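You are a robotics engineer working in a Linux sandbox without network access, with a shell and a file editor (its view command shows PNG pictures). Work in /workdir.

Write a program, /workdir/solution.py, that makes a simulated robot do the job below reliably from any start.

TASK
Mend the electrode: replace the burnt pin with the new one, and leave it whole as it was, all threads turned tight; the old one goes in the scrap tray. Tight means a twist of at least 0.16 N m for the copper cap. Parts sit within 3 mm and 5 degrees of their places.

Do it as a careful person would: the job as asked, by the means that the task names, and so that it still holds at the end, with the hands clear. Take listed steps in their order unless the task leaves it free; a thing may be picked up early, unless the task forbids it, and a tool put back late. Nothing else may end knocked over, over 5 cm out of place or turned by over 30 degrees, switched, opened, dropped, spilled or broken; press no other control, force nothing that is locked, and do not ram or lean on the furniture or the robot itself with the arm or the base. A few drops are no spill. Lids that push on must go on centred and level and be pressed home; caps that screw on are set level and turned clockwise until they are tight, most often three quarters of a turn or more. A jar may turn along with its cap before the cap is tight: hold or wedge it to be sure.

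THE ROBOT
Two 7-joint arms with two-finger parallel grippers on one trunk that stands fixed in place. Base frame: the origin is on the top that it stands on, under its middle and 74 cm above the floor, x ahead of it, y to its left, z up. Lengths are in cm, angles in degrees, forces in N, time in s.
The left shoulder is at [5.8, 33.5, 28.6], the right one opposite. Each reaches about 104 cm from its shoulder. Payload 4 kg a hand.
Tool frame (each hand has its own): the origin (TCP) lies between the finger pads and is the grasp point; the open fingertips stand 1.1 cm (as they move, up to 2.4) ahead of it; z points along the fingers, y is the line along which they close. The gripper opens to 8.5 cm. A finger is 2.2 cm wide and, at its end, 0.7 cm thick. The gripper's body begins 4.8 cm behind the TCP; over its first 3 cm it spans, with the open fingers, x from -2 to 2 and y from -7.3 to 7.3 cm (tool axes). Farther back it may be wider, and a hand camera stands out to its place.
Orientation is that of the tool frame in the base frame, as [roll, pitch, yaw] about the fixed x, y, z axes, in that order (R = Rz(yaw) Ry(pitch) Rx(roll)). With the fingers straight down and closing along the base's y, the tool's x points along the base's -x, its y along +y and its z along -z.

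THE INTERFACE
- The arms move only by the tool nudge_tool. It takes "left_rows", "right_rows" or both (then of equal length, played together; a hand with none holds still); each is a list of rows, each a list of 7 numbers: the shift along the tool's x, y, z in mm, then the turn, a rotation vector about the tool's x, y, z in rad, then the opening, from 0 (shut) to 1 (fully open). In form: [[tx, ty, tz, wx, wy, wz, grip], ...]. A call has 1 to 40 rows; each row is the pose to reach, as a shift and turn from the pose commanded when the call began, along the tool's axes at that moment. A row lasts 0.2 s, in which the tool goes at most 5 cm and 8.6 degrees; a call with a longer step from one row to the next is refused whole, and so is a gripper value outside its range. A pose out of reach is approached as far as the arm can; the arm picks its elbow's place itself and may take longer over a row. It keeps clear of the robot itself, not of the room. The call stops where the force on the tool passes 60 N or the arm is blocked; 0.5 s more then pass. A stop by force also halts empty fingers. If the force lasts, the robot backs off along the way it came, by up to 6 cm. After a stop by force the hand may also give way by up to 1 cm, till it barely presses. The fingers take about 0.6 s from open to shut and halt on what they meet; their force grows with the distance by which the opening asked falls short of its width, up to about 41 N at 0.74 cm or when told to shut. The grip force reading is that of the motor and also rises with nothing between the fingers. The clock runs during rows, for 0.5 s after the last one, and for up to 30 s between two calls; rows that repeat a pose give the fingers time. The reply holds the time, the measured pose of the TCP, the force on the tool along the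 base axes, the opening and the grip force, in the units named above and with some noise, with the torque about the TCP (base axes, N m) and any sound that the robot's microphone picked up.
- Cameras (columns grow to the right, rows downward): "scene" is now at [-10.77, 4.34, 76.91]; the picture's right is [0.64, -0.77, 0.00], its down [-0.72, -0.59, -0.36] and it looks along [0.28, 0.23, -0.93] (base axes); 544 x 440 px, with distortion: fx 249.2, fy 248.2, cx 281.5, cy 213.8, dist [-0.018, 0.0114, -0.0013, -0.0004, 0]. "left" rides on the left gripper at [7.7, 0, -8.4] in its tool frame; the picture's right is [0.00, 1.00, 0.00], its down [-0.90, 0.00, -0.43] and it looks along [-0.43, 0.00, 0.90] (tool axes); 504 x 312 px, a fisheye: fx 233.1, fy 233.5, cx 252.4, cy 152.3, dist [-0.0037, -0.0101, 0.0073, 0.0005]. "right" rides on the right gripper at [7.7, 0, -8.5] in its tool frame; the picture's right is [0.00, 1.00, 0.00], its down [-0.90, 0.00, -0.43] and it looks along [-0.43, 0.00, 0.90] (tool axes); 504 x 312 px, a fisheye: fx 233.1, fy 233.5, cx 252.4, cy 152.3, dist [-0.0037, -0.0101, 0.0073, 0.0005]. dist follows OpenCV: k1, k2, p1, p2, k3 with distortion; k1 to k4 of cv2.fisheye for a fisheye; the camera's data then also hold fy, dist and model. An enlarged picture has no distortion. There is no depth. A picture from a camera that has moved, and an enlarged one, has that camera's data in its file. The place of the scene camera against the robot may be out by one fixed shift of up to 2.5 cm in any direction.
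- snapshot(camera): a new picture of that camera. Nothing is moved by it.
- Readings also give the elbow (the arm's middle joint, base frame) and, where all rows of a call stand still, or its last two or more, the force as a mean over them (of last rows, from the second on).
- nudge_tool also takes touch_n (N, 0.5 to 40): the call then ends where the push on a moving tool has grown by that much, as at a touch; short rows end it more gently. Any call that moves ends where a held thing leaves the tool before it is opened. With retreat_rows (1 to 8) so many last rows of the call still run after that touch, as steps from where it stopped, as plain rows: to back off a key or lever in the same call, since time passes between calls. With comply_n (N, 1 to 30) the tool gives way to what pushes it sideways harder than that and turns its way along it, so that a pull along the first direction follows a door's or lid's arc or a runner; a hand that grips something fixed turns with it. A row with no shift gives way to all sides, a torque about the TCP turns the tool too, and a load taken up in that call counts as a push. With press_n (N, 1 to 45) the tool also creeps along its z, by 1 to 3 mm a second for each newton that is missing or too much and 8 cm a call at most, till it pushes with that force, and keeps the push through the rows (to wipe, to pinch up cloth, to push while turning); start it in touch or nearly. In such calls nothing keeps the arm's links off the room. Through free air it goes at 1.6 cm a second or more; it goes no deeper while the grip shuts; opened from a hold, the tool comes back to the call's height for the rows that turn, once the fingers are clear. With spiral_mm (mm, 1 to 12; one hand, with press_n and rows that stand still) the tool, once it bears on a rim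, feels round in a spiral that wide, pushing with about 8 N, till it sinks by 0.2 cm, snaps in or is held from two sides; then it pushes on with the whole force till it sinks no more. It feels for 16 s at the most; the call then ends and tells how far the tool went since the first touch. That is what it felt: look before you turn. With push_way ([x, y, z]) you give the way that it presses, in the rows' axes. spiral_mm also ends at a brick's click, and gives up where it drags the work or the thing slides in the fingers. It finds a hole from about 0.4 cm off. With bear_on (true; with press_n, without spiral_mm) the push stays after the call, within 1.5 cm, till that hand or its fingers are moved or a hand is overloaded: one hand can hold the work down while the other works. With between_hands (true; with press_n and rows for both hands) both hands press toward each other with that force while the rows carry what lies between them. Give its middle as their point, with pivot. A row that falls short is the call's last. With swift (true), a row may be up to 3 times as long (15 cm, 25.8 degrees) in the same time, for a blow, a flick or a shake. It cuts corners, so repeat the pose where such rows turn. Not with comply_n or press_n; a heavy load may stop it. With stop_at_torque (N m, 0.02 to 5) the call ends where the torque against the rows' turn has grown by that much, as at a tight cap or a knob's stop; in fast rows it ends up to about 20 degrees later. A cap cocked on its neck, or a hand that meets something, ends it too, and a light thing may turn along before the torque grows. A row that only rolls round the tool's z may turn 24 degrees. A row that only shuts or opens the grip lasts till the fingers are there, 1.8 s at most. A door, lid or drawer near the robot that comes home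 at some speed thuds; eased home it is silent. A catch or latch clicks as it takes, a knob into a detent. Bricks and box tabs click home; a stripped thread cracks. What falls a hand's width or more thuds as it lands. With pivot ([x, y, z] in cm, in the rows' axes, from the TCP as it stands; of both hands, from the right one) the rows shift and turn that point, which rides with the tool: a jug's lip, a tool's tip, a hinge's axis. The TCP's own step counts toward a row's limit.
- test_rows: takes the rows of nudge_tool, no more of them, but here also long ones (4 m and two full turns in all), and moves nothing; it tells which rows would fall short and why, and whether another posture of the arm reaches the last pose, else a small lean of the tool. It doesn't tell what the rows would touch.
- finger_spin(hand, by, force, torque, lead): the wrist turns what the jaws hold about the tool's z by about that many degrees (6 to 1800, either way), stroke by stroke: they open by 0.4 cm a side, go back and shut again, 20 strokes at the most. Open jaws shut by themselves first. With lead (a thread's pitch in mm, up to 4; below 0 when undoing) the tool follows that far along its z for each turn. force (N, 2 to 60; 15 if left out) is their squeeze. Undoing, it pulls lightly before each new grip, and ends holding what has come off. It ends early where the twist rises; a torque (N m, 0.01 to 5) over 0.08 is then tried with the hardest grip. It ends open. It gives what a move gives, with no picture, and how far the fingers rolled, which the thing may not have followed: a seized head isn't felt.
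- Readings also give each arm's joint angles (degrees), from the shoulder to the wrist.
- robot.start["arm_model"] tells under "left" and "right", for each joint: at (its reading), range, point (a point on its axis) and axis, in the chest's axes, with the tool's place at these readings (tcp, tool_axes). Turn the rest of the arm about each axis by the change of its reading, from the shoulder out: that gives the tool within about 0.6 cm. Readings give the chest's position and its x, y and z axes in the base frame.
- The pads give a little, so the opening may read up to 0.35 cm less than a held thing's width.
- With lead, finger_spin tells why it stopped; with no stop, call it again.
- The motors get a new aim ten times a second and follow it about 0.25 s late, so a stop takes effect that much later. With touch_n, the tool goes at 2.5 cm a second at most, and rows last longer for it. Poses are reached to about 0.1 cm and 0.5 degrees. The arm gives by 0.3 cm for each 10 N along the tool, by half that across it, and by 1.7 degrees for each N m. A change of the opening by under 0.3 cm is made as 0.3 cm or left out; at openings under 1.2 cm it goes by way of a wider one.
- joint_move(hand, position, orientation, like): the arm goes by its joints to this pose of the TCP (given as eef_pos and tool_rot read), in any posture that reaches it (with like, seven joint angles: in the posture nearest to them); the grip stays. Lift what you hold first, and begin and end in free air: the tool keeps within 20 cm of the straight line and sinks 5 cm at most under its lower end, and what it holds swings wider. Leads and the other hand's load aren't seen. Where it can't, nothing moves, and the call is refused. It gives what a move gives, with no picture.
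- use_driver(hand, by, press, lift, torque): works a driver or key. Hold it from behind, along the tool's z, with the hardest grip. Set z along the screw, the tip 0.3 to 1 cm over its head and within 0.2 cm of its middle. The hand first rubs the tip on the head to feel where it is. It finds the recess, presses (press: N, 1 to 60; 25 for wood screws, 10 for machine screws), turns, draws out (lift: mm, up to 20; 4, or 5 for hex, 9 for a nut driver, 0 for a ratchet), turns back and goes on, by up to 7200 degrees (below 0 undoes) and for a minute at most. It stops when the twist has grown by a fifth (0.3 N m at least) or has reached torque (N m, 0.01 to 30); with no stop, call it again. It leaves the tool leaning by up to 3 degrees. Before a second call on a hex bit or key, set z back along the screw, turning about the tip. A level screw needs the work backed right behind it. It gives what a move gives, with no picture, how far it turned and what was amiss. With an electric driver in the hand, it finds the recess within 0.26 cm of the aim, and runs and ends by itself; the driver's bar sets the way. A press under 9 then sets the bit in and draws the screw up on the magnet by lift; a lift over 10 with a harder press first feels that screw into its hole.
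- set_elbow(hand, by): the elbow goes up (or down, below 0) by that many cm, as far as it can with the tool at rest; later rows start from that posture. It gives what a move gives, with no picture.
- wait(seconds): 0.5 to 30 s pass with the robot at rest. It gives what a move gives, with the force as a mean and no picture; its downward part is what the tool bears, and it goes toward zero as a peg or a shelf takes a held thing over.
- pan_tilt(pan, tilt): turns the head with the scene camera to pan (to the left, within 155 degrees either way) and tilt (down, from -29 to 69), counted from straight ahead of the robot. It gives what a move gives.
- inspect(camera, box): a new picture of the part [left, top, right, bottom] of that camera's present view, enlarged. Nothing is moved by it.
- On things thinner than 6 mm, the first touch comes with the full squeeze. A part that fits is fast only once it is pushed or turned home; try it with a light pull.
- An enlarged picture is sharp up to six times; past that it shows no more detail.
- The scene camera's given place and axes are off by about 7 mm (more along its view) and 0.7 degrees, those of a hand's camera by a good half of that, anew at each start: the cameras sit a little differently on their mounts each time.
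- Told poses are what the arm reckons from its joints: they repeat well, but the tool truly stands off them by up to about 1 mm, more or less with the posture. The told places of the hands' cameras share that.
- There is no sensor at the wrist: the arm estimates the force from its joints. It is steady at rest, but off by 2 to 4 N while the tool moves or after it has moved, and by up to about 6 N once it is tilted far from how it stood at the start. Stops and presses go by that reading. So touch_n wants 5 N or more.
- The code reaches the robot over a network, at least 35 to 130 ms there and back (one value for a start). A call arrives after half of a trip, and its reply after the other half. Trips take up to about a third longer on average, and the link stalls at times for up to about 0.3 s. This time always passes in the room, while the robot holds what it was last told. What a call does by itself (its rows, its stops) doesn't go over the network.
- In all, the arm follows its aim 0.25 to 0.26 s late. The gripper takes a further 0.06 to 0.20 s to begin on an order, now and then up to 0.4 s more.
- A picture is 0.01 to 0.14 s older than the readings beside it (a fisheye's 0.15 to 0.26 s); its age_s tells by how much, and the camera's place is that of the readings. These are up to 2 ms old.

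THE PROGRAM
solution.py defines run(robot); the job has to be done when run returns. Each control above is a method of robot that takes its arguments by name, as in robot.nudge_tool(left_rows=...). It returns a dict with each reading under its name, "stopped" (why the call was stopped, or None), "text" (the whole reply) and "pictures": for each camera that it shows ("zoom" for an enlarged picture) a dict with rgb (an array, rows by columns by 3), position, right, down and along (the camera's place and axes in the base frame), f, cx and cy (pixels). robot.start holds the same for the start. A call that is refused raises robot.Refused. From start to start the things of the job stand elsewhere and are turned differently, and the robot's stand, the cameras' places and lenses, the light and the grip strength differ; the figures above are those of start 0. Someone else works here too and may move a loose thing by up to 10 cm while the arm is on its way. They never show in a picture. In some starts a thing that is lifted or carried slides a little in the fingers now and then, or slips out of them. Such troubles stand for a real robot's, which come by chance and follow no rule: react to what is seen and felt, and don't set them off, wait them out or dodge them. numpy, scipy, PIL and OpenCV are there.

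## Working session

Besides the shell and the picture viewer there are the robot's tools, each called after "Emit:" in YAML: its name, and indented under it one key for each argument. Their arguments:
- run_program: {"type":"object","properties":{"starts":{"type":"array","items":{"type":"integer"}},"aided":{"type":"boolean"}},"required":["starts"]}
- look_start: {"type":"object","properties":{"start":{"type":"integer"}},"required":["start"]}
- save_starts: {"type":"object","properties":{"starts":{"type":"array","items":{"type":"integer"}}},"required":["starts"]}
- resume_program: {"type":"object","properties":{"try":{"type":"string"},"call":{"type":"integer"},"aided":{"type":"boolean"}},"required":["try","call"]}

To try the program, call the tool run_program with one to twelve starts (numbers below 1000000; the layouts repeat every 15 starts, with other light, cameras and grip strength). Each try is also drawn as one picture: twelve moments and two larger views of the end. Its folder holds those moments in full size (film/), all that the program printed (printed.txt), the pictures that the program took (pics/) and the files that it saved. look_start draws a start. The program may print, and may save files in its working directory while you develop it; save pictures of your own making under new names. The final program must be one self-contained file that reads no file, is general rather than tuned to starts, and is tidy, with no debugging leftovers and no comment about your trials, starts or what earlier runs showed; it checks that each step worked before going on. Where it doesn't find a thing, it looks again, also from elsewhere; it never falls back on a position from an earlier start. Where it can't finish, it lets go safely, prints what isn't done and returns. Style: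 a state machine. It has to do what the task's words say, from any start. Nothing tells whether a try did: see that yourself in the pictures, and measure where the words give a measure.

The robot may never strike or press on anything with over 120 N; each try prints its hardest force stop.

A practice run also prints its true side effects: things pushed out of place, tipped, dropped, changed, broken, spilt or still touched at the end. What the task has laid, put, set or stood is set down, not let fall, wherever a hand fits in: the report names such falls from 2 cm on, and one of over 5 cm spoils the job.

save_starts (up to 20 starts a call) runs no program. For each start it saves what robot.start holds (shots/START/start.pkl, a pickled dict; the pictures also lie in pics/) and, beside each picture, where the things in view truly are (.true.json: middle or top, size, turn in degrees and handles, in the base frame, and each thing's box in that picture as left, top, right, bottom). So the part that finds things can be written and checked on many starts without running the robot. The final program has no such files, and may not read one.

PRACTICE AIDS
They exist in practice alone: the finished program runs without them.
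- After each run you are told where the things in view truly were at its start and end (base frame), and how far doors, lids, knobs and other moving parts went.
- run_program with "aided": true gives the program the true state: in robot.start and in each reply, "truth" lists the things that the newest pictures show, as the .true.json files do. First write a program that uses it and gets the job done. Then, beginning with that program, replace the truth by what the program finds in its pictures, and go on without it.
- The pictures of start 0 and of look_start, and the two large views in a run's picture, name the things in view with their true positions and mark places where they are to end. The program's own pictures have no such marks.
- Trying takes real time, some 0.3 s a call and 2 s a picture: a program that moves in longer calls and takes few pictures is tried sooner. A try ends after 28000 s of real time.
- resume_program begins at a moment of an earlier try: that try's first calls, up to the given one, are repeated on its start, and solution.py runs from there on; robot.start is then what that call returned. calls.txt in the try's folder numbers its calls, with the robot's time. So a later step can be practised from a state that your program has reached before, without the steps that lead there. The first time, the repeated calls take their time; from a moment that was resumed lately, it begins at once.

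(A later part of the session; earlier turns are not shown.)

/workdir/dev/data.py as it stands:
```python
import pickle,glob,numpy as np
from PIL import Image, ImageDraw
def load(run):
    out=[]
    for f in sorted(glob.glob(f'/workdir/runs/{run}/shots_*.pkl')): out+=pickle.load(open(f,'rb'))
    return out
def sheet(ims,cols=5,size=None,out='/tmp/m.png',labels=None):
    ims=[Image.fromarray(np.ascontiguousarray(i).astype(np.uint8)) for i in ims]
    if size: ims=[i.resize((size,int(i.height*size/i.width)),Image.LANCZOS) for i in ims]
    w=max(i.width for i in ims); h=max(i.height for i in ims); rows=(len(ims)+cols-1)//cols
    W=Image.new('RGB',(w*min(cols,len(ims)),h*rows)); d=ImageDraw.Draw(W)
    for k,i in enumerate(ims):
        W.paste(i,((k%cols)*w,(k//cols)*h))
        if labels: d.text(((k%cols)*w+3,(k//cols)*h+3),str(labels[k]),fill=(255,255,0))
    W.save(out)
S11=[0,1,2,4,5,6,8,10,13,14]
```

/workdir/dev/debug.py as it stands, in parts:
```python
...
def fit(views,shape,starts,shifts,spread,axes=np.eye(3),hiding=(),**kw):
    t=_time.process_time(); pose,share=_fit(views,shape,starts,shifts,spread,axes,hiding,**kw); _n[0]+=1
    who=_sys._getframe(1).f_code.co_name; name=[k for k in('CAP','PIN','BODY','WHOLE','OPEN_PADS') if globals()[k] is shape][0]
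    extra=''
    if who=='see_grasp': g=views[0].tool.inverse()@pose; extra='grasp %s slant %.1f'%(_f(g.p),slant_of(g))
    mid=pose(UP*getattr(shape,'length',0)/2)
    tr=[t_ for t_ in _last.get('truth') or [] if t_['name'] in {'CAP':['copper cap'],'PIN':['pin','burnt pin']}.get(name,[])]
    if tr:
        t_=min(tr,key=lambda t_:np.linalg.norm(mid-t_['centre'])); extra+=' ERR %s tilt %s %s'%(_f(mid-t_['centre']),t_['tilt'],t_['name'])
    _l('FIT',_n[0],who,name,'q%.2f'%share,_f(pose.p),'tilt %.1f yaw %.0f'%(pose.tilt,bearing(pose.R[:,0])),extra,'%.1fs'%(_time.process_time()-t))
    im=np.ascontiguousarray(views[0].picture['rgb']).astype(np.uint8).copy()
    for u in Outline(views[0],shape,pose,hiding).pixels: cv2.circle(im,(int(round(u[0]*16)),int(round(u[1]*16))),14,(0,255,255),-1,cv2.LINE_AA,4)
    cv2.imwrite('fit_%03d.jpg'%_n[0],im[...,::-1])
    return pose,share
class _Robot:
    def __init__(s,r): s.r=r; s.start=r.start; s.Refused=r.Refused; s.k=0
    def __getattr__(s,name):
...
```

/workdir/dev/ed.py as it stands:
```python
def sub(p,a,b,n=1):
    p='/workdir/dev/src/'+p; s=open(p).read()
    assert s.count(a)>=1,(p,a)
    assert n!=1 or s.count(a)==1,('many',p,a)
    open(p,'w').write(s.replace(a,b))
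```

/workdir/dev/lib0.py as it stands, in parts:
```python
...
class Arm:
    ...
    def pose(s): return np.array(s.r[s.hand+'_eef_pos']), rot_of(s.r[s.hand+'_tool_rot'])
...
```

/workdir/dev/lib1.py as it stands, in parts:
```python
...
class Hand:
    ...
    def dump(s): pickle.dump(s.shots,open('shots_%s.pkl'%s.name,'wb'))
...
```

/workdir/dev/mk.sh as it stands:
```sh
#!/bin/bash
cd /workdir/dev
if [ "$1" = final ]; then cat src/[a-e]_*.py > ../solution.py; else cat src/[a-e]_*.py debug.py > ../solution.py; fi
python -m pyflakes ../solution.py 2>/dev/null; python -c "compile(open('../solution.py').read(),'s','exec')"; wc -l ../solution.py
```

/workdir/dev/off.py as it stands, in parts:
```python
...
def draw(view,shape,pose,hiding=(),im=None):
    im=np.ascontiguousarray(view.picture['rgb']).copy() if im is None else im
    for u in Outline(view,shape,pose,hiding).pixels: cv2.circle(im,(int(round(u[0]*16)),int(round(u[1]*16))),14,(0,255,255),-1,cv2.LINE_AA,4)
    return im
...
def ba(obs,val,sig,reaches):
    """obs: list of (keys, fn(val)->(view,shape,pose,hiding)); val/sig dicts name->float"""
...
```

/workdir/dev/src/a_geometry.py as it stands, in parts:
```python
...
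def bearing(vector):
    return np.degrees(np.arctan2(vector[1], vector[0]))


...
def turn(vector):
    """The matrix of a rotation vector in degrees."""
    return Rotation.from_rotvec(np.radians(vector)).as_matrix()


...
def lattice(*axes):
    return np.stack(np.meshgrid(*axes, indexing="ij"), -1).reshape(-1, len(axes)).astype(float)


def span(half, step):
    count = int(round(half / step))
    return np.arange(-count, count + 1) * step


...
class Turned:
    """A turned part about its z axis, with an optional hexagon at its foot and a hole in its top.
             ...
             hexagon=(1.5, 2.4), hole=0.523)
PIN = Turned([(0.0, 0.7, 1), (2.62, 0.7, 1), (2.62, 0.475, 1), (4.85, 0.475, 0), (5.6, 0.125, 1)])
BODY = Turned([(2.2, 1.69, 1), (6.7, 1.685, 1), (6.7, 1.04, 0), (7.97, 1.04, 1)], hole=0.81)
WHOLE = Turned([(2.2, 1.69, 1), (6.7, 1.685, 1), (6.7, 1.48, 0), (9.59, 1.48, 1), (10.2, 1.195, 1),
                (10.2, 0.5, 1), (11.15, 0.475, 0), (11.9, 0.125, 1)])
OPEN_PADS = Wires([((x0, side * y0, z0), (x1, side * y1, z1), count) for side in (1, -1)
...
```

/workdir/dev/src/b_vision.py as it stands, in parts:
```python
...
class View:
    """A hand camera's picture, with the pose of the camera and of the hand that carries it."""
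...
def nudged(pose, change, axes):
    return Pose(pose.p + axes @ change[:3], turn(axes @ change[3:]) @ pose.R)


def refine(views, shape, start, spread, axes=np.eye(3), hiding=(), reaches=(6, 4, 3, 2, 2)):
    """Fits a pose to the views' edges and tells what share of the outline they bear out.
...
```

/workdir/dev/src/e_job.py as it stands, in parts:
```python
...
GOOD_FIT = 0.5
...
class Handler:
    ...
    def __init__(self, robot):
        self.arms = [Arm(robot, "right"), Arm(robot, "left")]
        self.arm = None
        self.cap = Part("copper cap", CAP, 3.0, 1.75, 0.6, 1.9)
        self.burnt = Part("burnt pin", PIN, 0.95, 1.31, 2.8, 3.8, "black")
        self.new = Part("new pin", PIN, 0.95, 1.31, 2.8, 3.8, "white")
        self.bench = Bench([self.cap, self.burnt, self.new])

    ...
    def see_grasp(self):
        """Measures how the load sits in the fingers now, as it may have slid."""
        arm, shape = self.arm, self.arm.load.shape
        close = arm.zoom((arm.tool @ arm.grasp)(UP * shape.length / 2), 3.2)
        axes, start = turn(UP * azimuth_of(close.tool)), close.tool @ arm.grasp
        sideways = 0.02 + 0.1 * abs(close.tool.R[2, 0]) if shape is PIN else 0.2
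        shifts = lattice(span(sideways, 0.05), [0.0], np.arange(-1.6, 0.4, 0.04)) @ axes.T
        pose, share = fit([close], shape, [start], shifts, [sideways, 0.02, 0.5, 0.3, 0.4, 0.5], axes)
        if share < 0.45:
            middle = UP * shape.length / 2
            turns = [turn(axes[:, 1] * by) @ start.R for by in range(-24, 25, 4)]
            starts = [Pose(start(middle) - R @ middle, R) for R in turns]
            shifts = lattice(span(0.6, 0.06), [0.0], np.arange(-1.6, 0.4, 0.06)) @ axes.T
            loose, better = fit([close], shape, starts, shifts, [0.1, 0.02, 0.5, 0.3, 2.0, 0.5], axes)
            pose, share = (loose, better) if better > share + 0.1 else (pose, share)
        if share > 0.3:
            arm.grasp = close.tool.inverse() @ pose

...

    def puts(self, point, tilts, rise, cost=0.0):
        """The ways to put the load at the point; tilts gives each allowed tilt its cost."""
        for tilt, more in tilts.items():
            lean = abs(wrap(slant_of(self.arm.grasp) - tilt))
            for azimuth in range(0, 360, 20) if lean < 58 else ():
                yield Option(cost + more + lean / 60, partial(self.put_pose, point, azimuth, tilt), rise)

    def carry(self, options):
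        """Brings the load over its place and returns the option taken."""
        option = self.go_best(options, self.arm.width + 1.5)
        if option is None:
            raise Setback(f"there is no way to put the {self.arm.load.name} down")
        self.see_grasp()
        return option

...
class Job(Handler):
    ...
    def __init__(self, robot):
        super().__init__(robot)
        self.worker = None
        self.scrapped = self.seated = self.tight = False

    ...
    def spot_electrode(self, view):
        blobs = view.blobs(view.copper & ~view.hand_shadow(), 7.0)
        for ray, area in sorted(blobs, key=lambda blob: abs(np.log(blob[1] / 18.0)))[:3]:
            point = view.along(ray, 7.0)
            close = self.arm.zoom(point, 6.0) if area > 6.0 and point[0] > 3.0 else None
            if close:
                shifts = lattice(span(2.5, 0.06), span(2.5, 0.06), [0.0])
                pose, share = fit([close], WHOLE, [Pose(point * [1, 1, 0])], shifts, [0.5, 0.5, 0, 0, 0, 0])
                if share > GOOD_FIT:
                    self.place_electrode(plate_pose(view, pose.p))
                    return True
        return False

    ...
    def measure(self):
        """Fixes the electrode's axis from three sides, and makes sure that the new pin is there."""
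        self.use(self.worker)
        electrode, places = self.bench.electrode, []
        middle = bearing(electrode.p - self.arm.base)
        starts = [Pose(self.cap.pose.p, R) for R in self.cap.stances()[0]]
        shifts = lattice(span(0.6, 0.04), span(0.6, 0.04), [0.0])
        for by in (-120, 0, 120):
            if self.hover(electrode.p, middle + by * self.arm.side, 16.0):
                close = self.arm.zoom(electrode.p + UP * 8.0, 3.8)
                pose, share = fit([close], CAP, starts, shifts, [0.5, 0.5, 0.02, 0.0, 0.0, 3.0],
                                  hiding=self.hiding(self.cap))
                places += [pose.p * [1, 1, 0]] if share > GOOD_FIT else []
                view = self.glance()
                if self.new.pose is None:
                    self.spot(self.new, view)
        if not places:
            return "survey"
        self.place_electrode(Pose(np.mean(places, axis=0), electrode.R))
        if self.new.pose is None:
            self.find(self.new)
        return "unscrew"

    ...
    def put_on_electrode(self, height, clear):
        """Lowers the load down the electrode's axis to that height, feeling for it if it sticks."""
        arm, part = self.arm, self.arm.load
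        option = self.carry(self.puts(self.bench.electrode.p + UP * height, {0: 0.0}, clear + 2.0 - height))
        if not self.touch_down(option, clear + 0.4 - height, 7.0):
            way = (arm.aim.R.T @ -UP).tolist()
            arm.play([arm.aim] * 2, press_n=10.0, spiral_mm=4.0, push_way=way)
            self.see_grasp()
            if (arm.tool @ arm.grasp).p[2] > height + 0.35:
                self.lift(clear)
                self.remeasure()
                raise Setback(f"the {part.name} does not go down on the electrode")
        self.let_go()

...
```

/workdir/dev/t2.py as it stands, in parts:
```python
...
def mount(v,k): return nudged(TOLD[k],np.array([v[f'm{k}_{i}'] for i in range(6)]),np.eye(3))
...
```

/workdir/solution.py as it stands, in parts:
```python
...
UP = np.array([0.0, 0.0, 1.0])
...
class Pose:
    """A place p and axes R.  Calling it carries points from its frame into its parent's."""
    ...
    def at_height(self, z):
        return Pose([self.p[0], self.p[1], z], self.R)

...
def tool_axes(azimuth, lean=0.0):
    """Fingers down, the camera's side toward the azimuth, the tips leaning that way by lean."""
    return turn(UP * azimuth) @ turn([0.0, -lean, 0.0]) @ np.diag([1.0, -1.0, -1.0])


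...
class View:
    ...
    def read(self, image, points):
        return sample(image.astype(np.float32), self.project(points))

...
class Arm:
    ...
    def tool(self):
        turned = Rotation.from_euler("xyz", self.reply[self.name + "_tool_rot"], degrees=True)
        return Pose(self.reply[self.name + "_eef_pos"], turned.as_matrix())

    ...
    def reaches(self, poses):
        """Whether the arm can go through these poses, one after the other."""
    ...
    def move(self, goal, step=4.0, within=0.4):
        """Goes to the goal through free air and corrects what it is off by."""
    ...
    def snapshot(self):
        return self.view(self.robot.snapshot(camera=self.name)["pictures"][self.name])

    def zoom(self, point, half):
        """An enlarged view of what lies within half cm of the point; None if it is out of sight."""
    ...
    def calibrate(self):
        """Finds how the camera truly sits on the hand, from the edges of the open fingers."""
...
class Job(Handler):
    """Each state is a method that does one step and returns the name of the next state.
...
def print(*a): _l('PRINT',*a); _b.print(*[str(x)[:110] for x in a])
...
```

View /tmp/m.png

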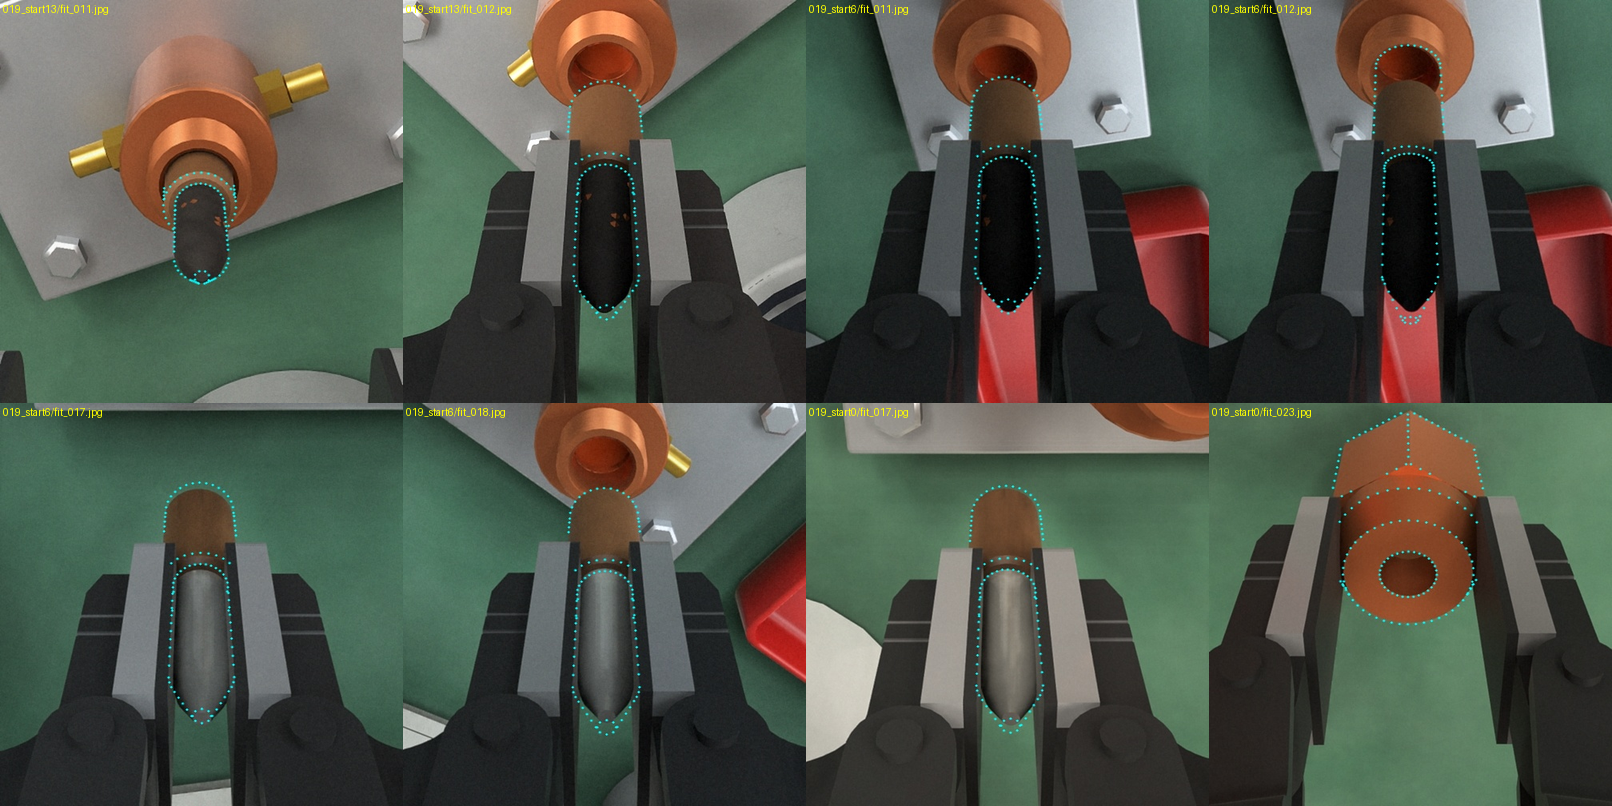

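```bash
cd /workdir/dev; grep -n "STATE take_new" -A3 ../runs/019_start4/log.txt | head -5; grep -c . ../runs/019_start4/calls.txt; cat src/[a-e]_*.py > ../solution.py; cat >> ../solution.py <<'EOF'

import pickle
def run(robot):
    job=Job(robot); arm=job.arms[0]; job.arm=arm
    arm.move(arm.aim.at_height(20)); arm.calibrate(); out=[]
    def shot(tag,p,h=3.2):
        v=arm.zoom(np.array(p),h); out.append(dict(tag=tag,pic={k:v.picture[k] for k in v.picture},p=v.tool.p,R=v.tool.R,mp=arm.mount.p,mR=arm.mount.R))
    B=np.array([15.5,1.7,1.1])
    for az in (30,120):
        R=tool_axes(az,0); arm.move(Pose(B+UP*15-R@arm.mount.p,R)); shot('b',B)
    arm.move(arm.aim.at_height(20))
    N=np.array([22.0,20.7,2.8])
    for az,ln,z in ((10,-50,5.0),(10,-35,5.5)):
        R=tool_axes(az,ln); P=Pose(N,R).at_height(z)
        arm.move(P.at_height(20)); arm.move(P,1.5); shot('n',N)
        arm.move(P.at_height(20))
    pickle.dump(out,open('side.pkl','wb'))
EOF
```

```text
266:STATE take_new
267-  test every row is in reach
268-  142 t221 nudge r[21.90 20.70 17.88] az120.3 ln0.0 F[-0 0 -1] Tz0.02 w2.52 gf0 
269-      off [0.00 0.03 -0.12] 0.42
--
281
```

Emit:
resume_program:
  try: "019_start4"
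  call: 142

```text
start 4: the program crashed; ended at 221 s after 0 calls; force stops 0; side effects: none; picture: runs/020_start4/film.png
truly, at the start (base frame, cm): pin middle [22.0, 20.7, 2.8], turned -50.0 degrees; copper cap middle [14.5, 18.0, 8.5], turned 90.0 degrees; burnt pin middle [14.5, 18.0, 9.1], turned 90.0 degrees; scrap top [15.5, 2.0, 0.4], turned 90.0 degrees; scrap tray middle [15.5, 2.0, 1.4], turned 90.0 degrees; pin stand middle [16.5, 33.0, 0.8], turned 90.0 degrees
truly, at the end (base frame, cm): pin middle [22.0, 20.7, 2.8], turned -50.0 degrees; copper cap middle [20.6, -11.5, 1.8], turned 110.0 degrees; burnt pin middle [15.5, 1.7, 1.1], turned -151.0 degrees; scrap top [15.5, 2.0, 0.4], turned 90.0 degrees; pin stand middle [16.5, 33.0, 0.8], turned 90.0 degrees; scrap tray middle [15.5, 2.0, 1.4], turned 90.0 degrees; electrode leaflet middle [-15.8, 26.8, 13.3], turned 85.0 degrees
truly, parts that move: sample box lid flap turns from 90 (shut) to 0 (open) degrees: 0 at the start, 0 to 0 on the way, 0 at the end
Traceback (most recent call last):
  File "solution.py", line 1488, in run
    job=Job(robot); arm=job.arms[0]; job.arm=arm
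  File "solution.py", line 1190, in __init__
    super().__init__(robot)
    ~~~~~~~~~~~~~~~~^^^^^^^
  File "solution.py", line 833, in __init__
    self.arms = [Arm(robot, "right"), Arm(robot, "left")]
                 ~~~^^^^^^^^^^^^^^^^
  File "solution.py", line 663, in __init__
    self.lens = robot.start["pictures"][name]
                ~~~~~~~~~~~~~~~~~~~~~~~^^^^^^
KeyError: 'right'
```

```bash
cd /workdir/dev; python - <<'EOF'
s=open('../solution.py').read()
s=s.replace("    job=Job(robot); arm=job.arms[0]; job.arm=arm\n","    robot.start=robot.wait(seconds=0.5); robot.start['pictures']={h:robot.snapshot(camera=h)['pictures'][h] for h in('left','right')}\n    job=Job(robot); arm=job.arms[0]; job.arm=arm\n")
open('../solution.py','w').write(s)
EOF
```

```text
(no output)
```

Emit:
resume_program:
  try: "019_start4"
  call: 142

```text
start 4: the program crashed; ended at 241 s after 16 calls; force stops 0; side effects: none; picture: runs/021_start4/film.png
truly, at the start (base frame, cm): pin middle [22.0, 20.7, 2.8], turned -50.0 degrees; copper cap middle [14.5, 18.0, 8.5], turned 90.0 degrees; burnt pin middle [14.5, 18.0, 9.1], turned 90.0 degrees; scrap top [15.5, 2.0, 0.4], turned 90.0 degrees; scrap tray middle [15.5, 2.0, 1.4], turned 90.0 degrees; pin stand middle [16.5, 33.0, 0.8], turned 90.0 degrees
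truly, at the end (base frame, cm): pin middle [22.0, 20.7, 2.8], turned -50.0 degrees; copper cap middle [20.6, -11.5, 1.8], turned 110.0 degrees; burnt pin middle [15.5, 1.7, 1.1], turned -151.0 degrees; scrap top [15.5, 2.0, 0.4], turned 90.0 degrees; scrap tray middle [15.5, 2.0, 1.4], turned 90.0 degrees; pin stand middle [16.5, 33.0, 0.8], turned 90.0 degrees; electrode leaflet middle [-15.8, 26.8, 13.3], turned 85.0 degrees
Traceback (most recent call last):
  File "solution.py", line 1500, in run
    arm.move(P.at_height(20)); arm.move(P,1.5); shot('n',N)
    ~~~~~~~~^^^^^^^^^^^^^^^^^
  File "solution.py", line 736, in move
    raise Setback(f"the {self.name} arm fell short of its aim")
<run_path>.Setback: the right arm fell short of its aim
```

```bash
cd /workdir/dev; sed -i 's/((10,-50,5.0),(10,-35,5.5))/((-70,-45,5.5),(-70,-30,5.5))/' ../solution.py
```

```text
(no output)
```

Emit:
resume_program:
  try: "019_start4"
  call: 142

```text
start 4: the program crashed; ended at 242 s after 16 calls; force stops 0; side effects: none; picture: runs/022_start4/film.png
truly, at the start (base frame, cm): pin middle [22.0, 20.7, 2.8], turned -50.0 degrees; copper cap middle [14.5, 18.0, 8.5], turned 90.0 degrees; burnt pin middle [14.5, 18.0, 9.1], turned 90.0 degrees; scrap top [15.5, 2.0, 0.4], turned 90.0 degrees; scrap tray middle [15.5, 2.0, 1.4], turned 90.0 degrees; pin stand middle [16.5, 33.0, 0.8], turned 90.0 degrees
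truly, at the end (base frame, cm): pin middle [22.0, 20.7, 2.8], turned -50.0 degrees; copper cap middle [20.6, -11.5, 1.8], turned 110.0 degrees; burnt pin middle [15.5, 1.7, 1.1], turned -151.0 degrees; scrap top [15.5, 2.0, 0.4], turned 90.0 degrees; scrap tray middle [15.5, 2.0, 1.4], turned 90.0 degrees; pin stand middle [16.5, 33.0, 0.8], turned 90.0 degrees; electrode leaflet middle [-15.8, 26.8, 13.3], turned 85.0 degrees
Traceback (most recent call last):
  File "solution.py", line 1500, in run
    arm.move(P.at_height(20)); arm.move(P,1.5); shot('n',N)
    ~~~~~~~~^^^^^^^^^^^^^^^^^
  File "solution.py", line 736, in move
    raise Setback(f"the {self.name} arm fell short of its aim")
<run_path>.Setback: the right arm fell short of its aim
```

```bash
cd /workdir/dev; python - <<'EOF'
s=open('../solution.py').read()
a=s.index("    for az,ln,z in ((-70"); 
s=s[:a]+'''    pickle.dump(out,open('side.pkl','wb')); n=0
    for az,ln,z in [(az,ln,5.5) for ln in (-45,-35,-25) for az in (-30,-60,0,30,60,90)]:
        R=tool_axes(az,ln); P=Pose(N,R).at_height(z)
        if not arm.reaches([P.at_height(18),P]): continue
        print(az,ln)
        arm.move(P.at_height(18)); arm.move(P,1.5); shot('n',N)
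        arm.move(P.at_height(18)); n+=1
        pickle.dump(out,open('side.pkl','wb'))
        if n==2: break
'''
open('../solution.py','w').write(s)
EOF
```

```text
(no output)
```

Emit:
resume_program:
  try: "019_start4"
  call: 142

```text
start 4: the program ran to its end; ended at 253 s after 38 calls; force stops 0; side effects: none; picture: runs/023_start4/film.png
truly, at the start (base frame, cm): pin middle [22.0, 20.7, 2.8], turned -50.0 degrees; copper cap middle [14.5, 18.0, 8.5], turned 90.0 degrees; burnt pin middle [14.5, 18.0, 9.1], turned 90.0 degrees; scrap top [15.5, 2.0, 0.4], turned 90.0 degrees; scrap tray middle [15.5, 2.0, 1.4], turned 90.0 degrees; pin stand middle [16.5, 33.0, 0.8], turned 90.0 degrees
truly, at the end (base frame, cm): pin middle [22.0, 20.7, 2.8], turned -50.0 degrees; copper cap middle [20.6, -11.5, 1.8], turned 110.0 degrees; burnt pin middle [15.5, 1.7, 1.1], turned -151.0 degrees; scrap top [15.5, 2.0, 0.4], turned 90.0 degrees; pin stand middle [16.5, 33.0, 0.8], turned 90.0 degrees; scrap tray middle [15.5, 2.0, 1.4], turned 90.0 degrees; electrode leaflet middle [-15.8, 26.8, 13.3], turned 85.0 degrees
60 -25
90 -25
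```

```bash
cd /workdir/dev; cat > t9.py <<'EOF'
from off import *
S=pickle.load(open('/workdir/runs/023_start4/side.pkl','rb')); ims=[]
for s in S:
    v=View(s['pic'],Pose(s['p'],s['R']),Pose(s['mp'],s['mR']),8.5)
    if s['tag']=='b':
        st=[Pose(np.array([15.5,1.7,1.1])-R@(UP*2.8),R) for R in (turn(UP*y)@turn([90,0,0]) for y in range(0,360,3))]
        P,q=fit([v],PIN,st,lattice(span(.4,.04),span(.4,.04),[0]),[.5,.5,.02,1,1,5])
    else: P,q=fit([v],PIN,[Pose([22,20.7,0])],lattice(span(.4,.04),span(.4,.04),[0]),[.5,.5,.1,0,0,0])
    print(s['tag'],P.p.round(2),round(P.tilt,1),round(q,2),v.camera.p.round(1)); s['P']=P
    ims.append(cv2.resize(draw(v,PIN,P),None,fx=1.5,fy=1.5)[:750,:750])
ims=[np.pad(i,((0,750-i.shape[0]),(0,750-i.shape[1]),(0,0))) for i in ims]
cv2.imwrite('/tmp/m.png',np.vstack([np.hstack(ims[:2]),np.hstack((ims+ims[-1:])[2:4])])[...,::-1])
EOF
python t9.py
```

```text
b [14.06  3.92  1.1 ] 90.1 0.51 [15.5  1.6 16.1]
b [14.11  4.09  1.1 ] 90.2 0.65 [15.5  1.8 16.1]
n [ 2.201e+01  2.071e+01 -2.000e-02] 0.0 0.7 [27.5 29.9  9.7]
n [22.01 20.77 -0.03] 0.0 0.71 [22.1 31.5  9.8]
```

View /tmp/m.png

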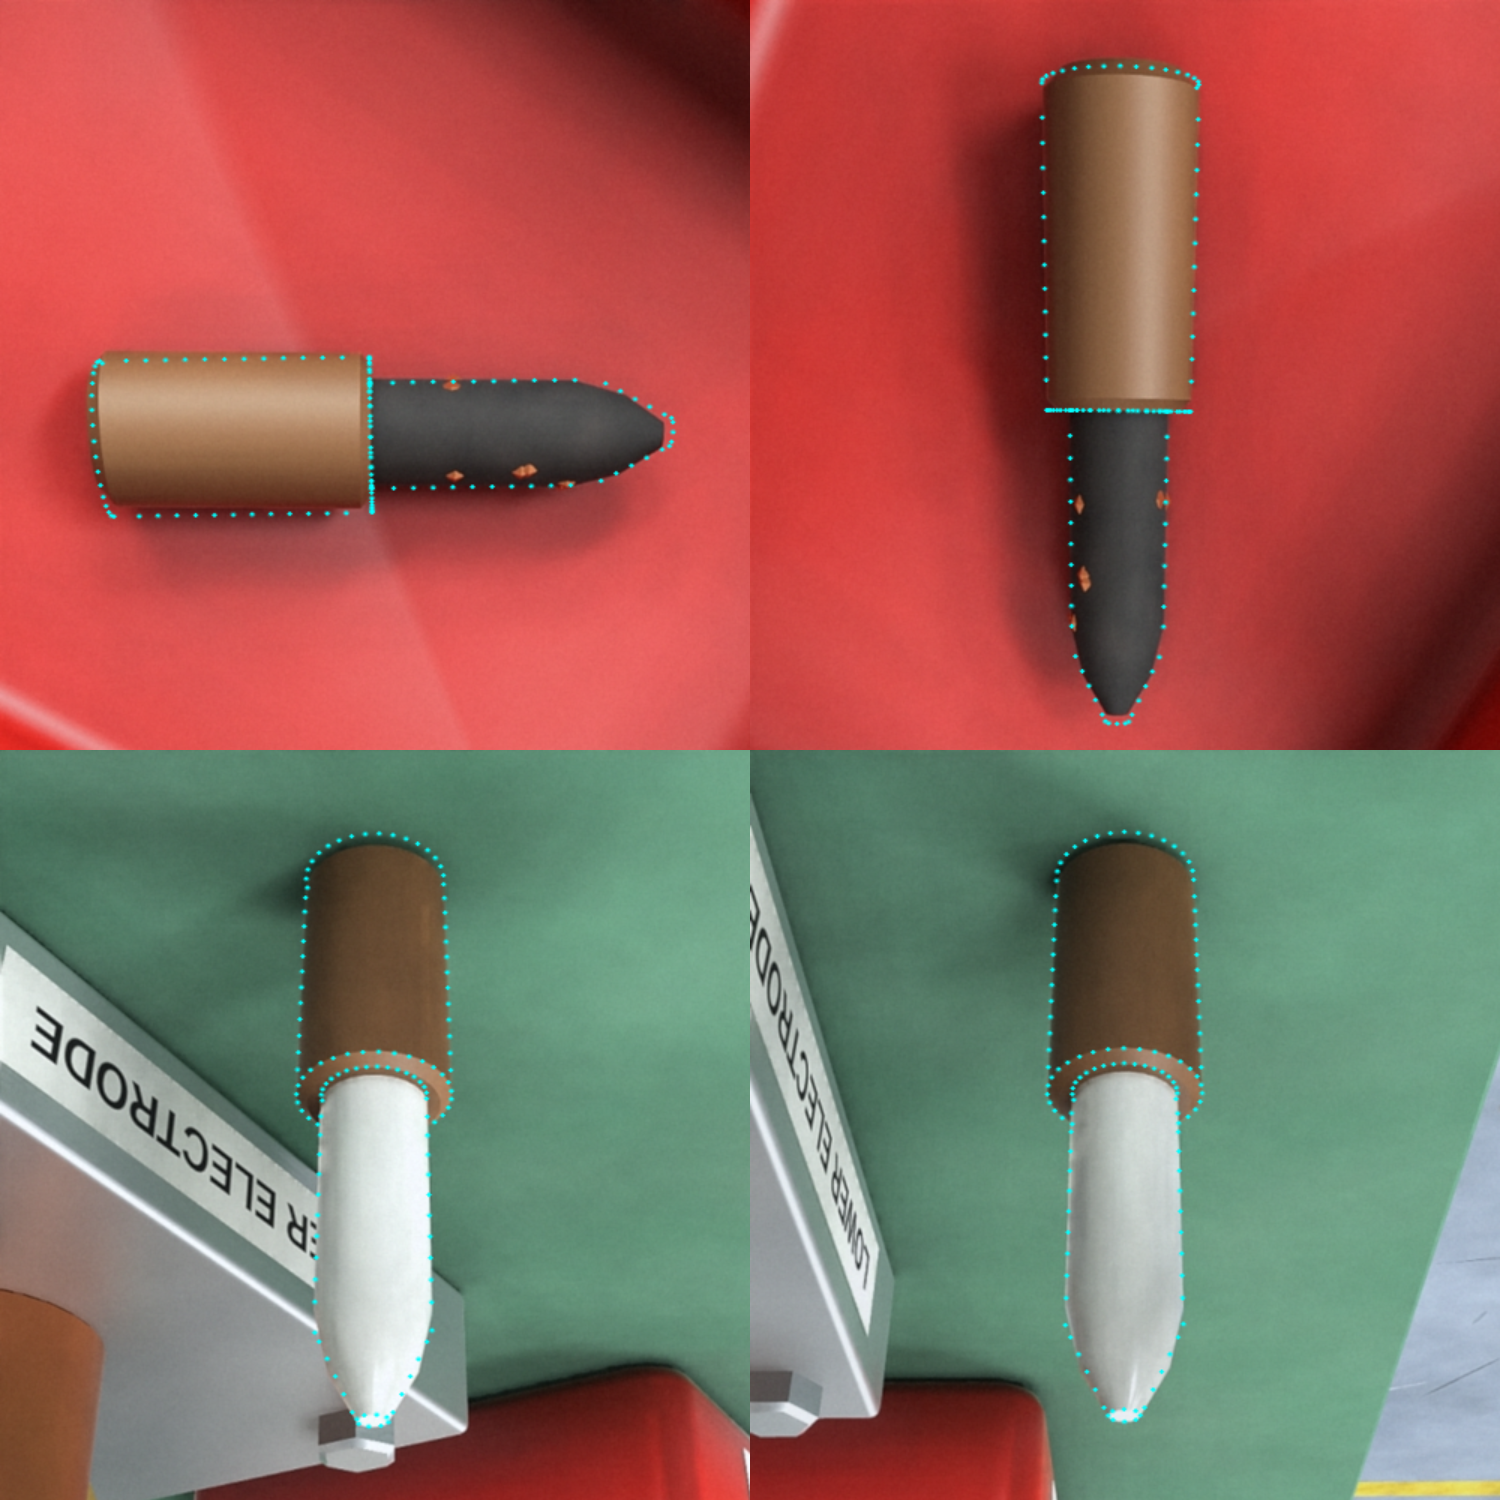

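```bash
cd /workdir/dev; cat > t10.py <<'EOF'
from off import *
S=pickle.load(open('/workdir/runs/023_start4/side.pkl','rb')); ims=[]
def shape(v): return Turned([(0.0,v['r0'],1),(v['z0'],v['rc'],0),(v['z1'],v['rc'],1),(v['z2'],v['rc']-0.06,0),(v['z2'],v['rs'],1),(v['z3'],v['rs'],0),(v['z4'],v['r4'],0),(v['z5'],v['r5'],1)])
val=dict(r0=.63,z0=.08,rc=.7,z1=2.63,z2=2.70,rs=.475,z3=4.7,z4=5.15,r4=.36,z5=5.6,r5=.1)
sig=dict(r0=.03,z0=.01,rc=.02,z1=.05,z2=.05,rs=.02,z3=.05,z4=.01,r4=.05,z5=.01,r5=.03); sk=list(val)
obs=[]; sh=shape(val)
for i,s in enumerate(S):
    v=View(s['pic'],Pose(s['p'],s['R']),Pose(s['mp'],s['mR']),8.5)
    if s['tag']=='b':
        st=[Pose(np.array([15.5,1.7,1.1])-R@(UP*2.8),R) for R in (turn(UP*y)@turn([90,0,0]) for y in range(0,360,3))]
        P,q=fit([v],sh,st,lattice(span(.4,.04),span(.4,.04),[0]),[.5,.5,.02,1,1,5]); sg=[.3,.3,.03,.3,.3,3]
    else: P,q=fit([v],sh,[Pose([22,20.7,0])],lattice(span(.4,.04),span(.4,.04),[0]),[.5,.5,.1,0,0,0]); sg=[.3,.3,.05,.2,.2,1e-4]
    ks=['%d_%d'%(i,k) for k in range(6)]
    for k,g in zip(ks,sg): val[k]=0.; sig[k]=g
    obs.append((ks+sk,lambda w,v=v,P=P,ks=ks:(v,shape(w),nudged(P,np.array([w[k] for k in ks]),np.eye(3)),())))
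val=ba(obs,val,sig,(5,4,3,2,2,2)); print({k:round(val[k],3) for k in sk})
for _,fn in obs:
    v,sh,P,_=fn(val); print(P.p.round(2),refine([v],sh,P,[.1,.1,.02,.1,.1,.1])[1]); ims.append(cv2.resize(draw(v,sh,P),None,fx=1.5,fy=1.5)[:750,:750])
ims=[np.pad(i,((0,750-i.shape[0]),(0,750-i.shape[1]),(0,0))) for i in ims]
cv2.imwrite('/tmp/m.png',np.hstack([ims[1][:,200:550],ims[2][:,200:550],ims[3][:,200:550],np.rot90(ims[0],-1)[:,150:500]])[...,::-1])
EOF
python t10.py
```

```text
reach 5 inl 0.834 med 0.43
reach 4 inl 0.835 med 0.36
reach 3 inl 0.835 med 0.35
reach 2 inl 0.817 med 0.28
reach 2 inl 0.813 med 0.25
reach 2 inl 0.807 med 0.22
{'r0': np.float64(0.644), 'z0': np.float64(0.078), 'rc': np.float64(0.695), 'z1': np.float64(2.603), 'z2': np.float64(2.704), 'rs': np.float64(0.478), 'z3': np.float64(4.695), 'z4': np.float64(5.152), 'r4': np.float64(0.373), 'z5': np.float64(5.595), 'r5': np.float64(0.121)}
[14.1   4.03  1.09] 0.7594911456108093
[14.07  4.17  1.1 ] 0.7540236115455627
[22.03 20.74  0.  ] 0.8692142367362976
[ 2.201e+01  2.078e+01 -1.000e-02] 0.8631900548934937
```

View /tmp/m.png

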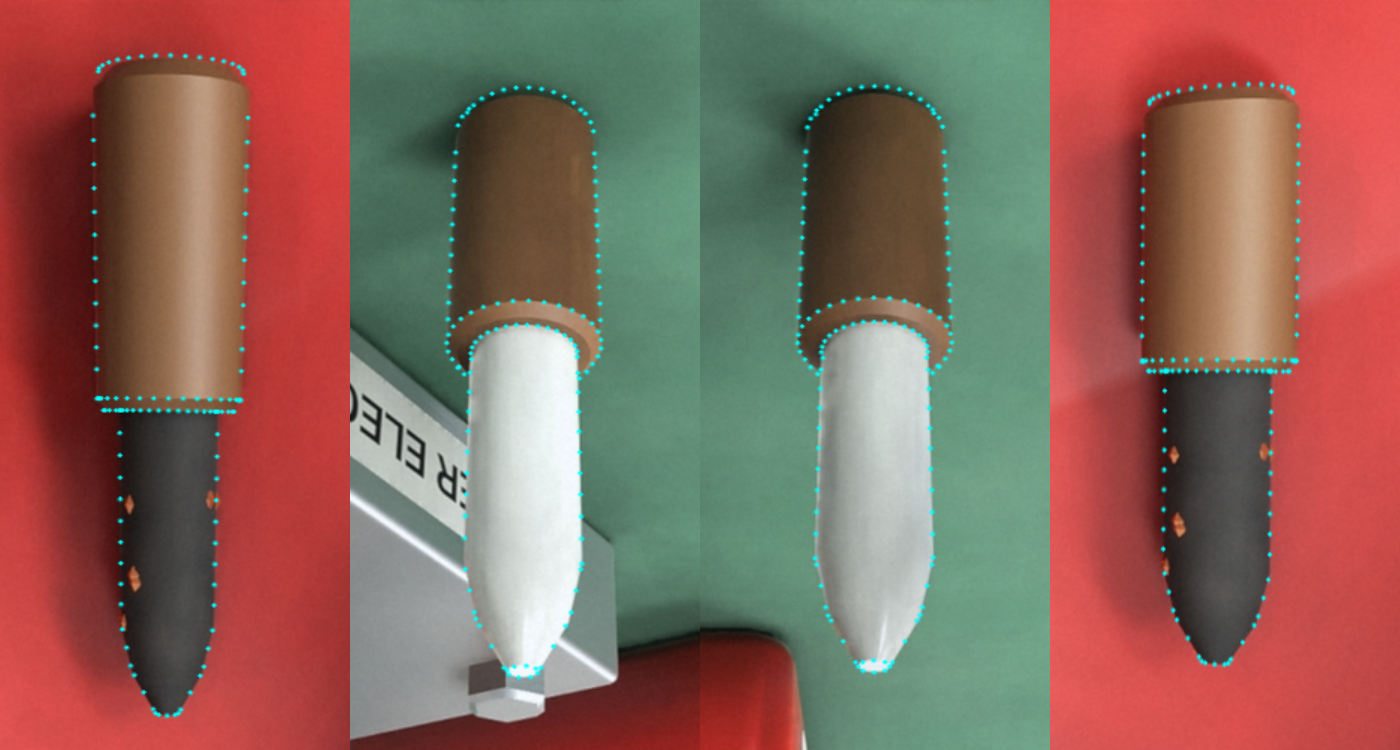

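```bash
cd /workdir/dev; sed -i "s/val=dict(r0=.63,z0=.08/val=dict(r0=.55,z0=.15/; s/z0=.01,rc/z0=.03,rc/; s/(v\['z0'\],v\['rc'\],0)/(v['z0'],v['rc'],1)/; s/-0.06,0)/-0.1,0)/" t10.py; python t10.py | tail -5; python - <<'EOF'
from ed import sub
sub('a_geometry.py','''PIN = Turned([(0.0, 0.7, 1), (2.62, 0.7, 1), (2.62, 0.475, 1), (4.85, 0.475, 0), (5.6, 0.125, 1)])
''','''PIN = Turned([(0.0, 0.55, 1), (0.15, 0.7, 1), (2.6, 0.7, 1), (2.7, 0.6, 0), (2.7, 0.478, 1),
              (4.7, 0.478, 0), (5.15, 0.373, 0), (5.6, 0.12, 1)])
''')
sub('a_geometry.py','(11.15, 0.475, 0), (11.9, 0.125, 1)','(11.0, 0.478, 0), (11.45, 0.373, 0), (11.9, 0.12, 1)')
E='e_job.py'
sub(E,'PIN, 0.95, 1.31, 2.8, 3.8','PIN, 0.95, 1.35, 2.9, 3.8',2)
sub(E,'if better > share + 0.1 else','if better > max(share + 0.15, 0.55) else')
sub(E,'''    def puts(self, point, tilts, rise, cost=0.0):''','''    def puts(self, point, tilts, rise, cost=0.0, azimuths=range(0, 360, 20)):''')
sub(E,'for azimuth in range(0, 360, 20) if lean < 58 else ():','for azimuth in azimuths if lean < 58 else ():')
sub(E,'''        option = self.carry(self.puts(self.bench.electrode.p + UP * height, {0: 0.0}, clear + 2.0 - height))
''','''        azimuths = self.cap_yaw + np.arange(0, 360, 60 if part is self.cap else 20)
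        place = self.bench.electrode.p + UP * height
        option = self.carry(self.puts(place, {0: 0.0}, clear + 2.0 - height, azimuths=azimuths))
''')
sub(E,'''                places += [pose.p * [1, 1, 0]] if share > GOOD_FIT else []
''','''                if share > GOOD_FIT:
                    places.append(pose.p * [1, 1, 0])
                    self.cap_yaw = bearing(pose.R[:, 0])
''')
sub(E,'''        self.worker = None
''','''        self.worker = self.cap_yaw = None
''')
d=open('debug.py').read()
d=d.replace("    cv2.imwrite('fit_%03d.jpg'%_n[0],im[...,::-1])\n","""    cv2.imwrite('fit_%03d.jpg'%_n[0],im[...,::-1])
    v=views[0]; pr=lambda P:(P.p,P.R); nm=lambda s:[k for k in('CAP','PIN','BODY','WHOLE','OPEN_PADS') if globals()[k] is s][0]
    if name!='OPEN_PADS': _pk.dump(dict(who=who,jpg=cv2.imencode('.jpg',np.asarray(v.picture['rgb'],np.uint8),[1,97])[1],lens={k:x for k,x in v.picture.items() if k!='rgb'},tool=pr(v.tool),cam=pr(v.camera),width=v.width,shape=name,starts=[pr(s) for s in starts],shifts=shifts.astype(np.float32),spread=spread,axes=axes,hiding=[(nm(s),pr(P)) for s,P in hiding],kw=kw,pose=pr(pose),share=share,truth=tr),open('fit_%03d.pkl'%_n[0],'wb'))
""")
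open('debug.py','w').write(d)
EOF
./mk.sh; awk '/STATE take_cap/,/STATE tighten/' ../runs/019_start0/log.txt | grep -v -e test -e snapshot -e inspect -e " off " | cut -c1-135 | head -50
```

```text
{'r0': np.float64(0.55), 'z0': np.float64(0.145), 'rc': np.float64(0.697), 'z1': np.float64(2.602), 'z2': np.float64(2.703), 'rs': np.float64(0.479), 'z3': np.float64(4.693), 'z4': np.float64(5.151), 'r4': np.float64(0.373), 'z5': np.float64(5.596), 'r5': np.float64(0.12)}
[14.1   4.03  1.09] 0.899349570274353
[14.07  4.17  1.1 ] 0.8719087839126587
[ 2.201e+01  2.071e+01 -1.000e-02] 0.9208884835243225
[22.01 20.76 -0.03] 0.9301896095275879
1551 ../solution.py
STATE take_cap
  174 t246 nudge r[19.52 -6.59 18.06] az40.1 ln0.0 F[1 -0 -2] Tz0.08 w2.40 gf0 
FIT 20 recheck CAP q0.89 [19.61 -6.60 0.00] tilt 0.0 yaw 100  ERR [0.21 -0.10 -0.05] tilt 0 copper cap 0.3s
  177 t248 nudge r[19.52 -6.56 18.06] az40.1 ln0.0 F[1 -0 -1] Tz0.07 w4.72 gf0 
  179 t250 nudge r[19.76 -6.57 8.28] az40.1 ln0.0 F[-0 -0 -0] Tz0.17 w4.72 gf0 
FIT 21 recheck CAP q0.88 [19.59 -6.59 0.00] tilt 0.0 yaw 100  ERR [0.19 -0.09 -0.05] tilt 0 copper cap 0.3s
  181 t252 nudge r[19.72 -6.63 7.30] az40.1 ln0.0 F[2 0 -0] Tz0.15 w4.72 gf0 
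  182 t253 nudge r[19.65 -6.57 7.20] az40.1 ln0.0 F[1 1 -0] Tz0.08 w4.72 gf0 
  183 t258 nudge r[19.61 -6.55 2.84] az40.1 ln0.0 F[1 0 -1] Tz0.02 w4.72 gf0 touch_n 
FIT 22 recheck CAP q0.88 [19.57 -6.58 0.00] tilt 0.0 yaw 100  ERR [0.17 -0.08 -0.05] tilt 0 copper cap 0.3s
  185 t260 nudge r[19.63 -6.53 2.86] az40.1 ln0.0 F[0 1 -0] Tz-0.03 w3.01 gf41 
  186 t262 nudge r[19.61 -6.59 6.42] az40.1 ln0.0 F[1 1 -3] Tz-0.03 w2.64 gf41 
FIT 23 see_grasp CAP q0.53 [19.56 -6.78 1.40] tilt 0.4 yaw 40 grasp [-0.22 0.00 5.04] slant -0.1 ERR [0.15 0.02 0.05] tilt 1 copper cap
STATE put_cap
  189 t265 nudge r[19.56 -6.53 18.90] az40.1 ln0.0 F[0 0 -3] Tz-0.04 w2.64 gf41 
  190 t268 nudge r[19.61 23.15 18.87] az60.2 ln0.1 F[0 0 -2] Tz0.06 w2.64 gf41 
FIT 24 see_grasp CAP q0.82 [19.60 22.88 13.76] tilt 0.7 yaw 60 grasp [-0.29 0.02 5.16] slant -0.1 ERR [0.18 -0.02 0.01] tilt 1 copper c
  192 t269 nudge r[19.67 23.20 17.42] az60.1 ln0.1 F[0 -1 -2] Tz0.03 w2.64 gf41 
  193 t270 nudge r[19.74 23.30 17.46] az60.1 ln0.1 F[1 0 -2] Tz0.04 w2.64 gf41 
  194 t272 nudge r[19.77 23.13 17.48] az60.1 ln-0.4 F[-0 -1 -3] Tz0.03 w2.64 gf41 
  195 t277 nudge r[19.78 23.18 13.06] az60.1 ln-0.4 F[-0 -0 0] Tz0.02 w2.64 gf40 touch_n >> stopped in row 26 (right hand): the force o
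  196 t279 nudge r[19.76 23.13 13.07] az60.1 ln0.0 F[-1 -0 1] Tz0.08 w2.64 gf40 touch_n >> stopped in row 4 (right hand): the force on 
  197 t283 nudge r[19.66 23.17 12.31] az60.3 ln0.2 F[1 -1 0] Tz0.18 w2.59 gf41 press_n spiral_mm push_way >> the right tool went since 
FIT 25 see_grasp CAP q0.58 [19.76 22.95 7.19] tilt 1.2 yaw 60 grasp [-0.19 0.02 5.14] slant -0.1 ERR [0.22 -0.04 0.04] tilt 0 copper ca
  199 t285 nudge r[19.66 23.17 12.30] az60.2 ln0.2 F[-0 -1 -0] Tz0.20 w4.13 gf0 
  200 t287 nudge r[19.64 23.17 17.29] az60.2 ln0.2 F[0 -0 -2] Tz0.00 w4.13 gf0 
STATE take_cap
  202 t288 nudge r[19.65 23.19 17.96] az60.2 ln0.2 F[1 0 -0] Tz-0.11 w4.13 gf0 
  203 t289 nudge r[19.64 23.04 17.92] az60.2 ln-0.1 F[1 1 -0] Tz-0.11 w4.13 gf0 
FIT 26 see_on_electrode CAP q0.85 [19.70 22.95 7.18] tilt 0.1 yaw 49  ERR [0.20 -0.05 0.03] tilt 0 copper cap 0.8s
STATE tighten
```

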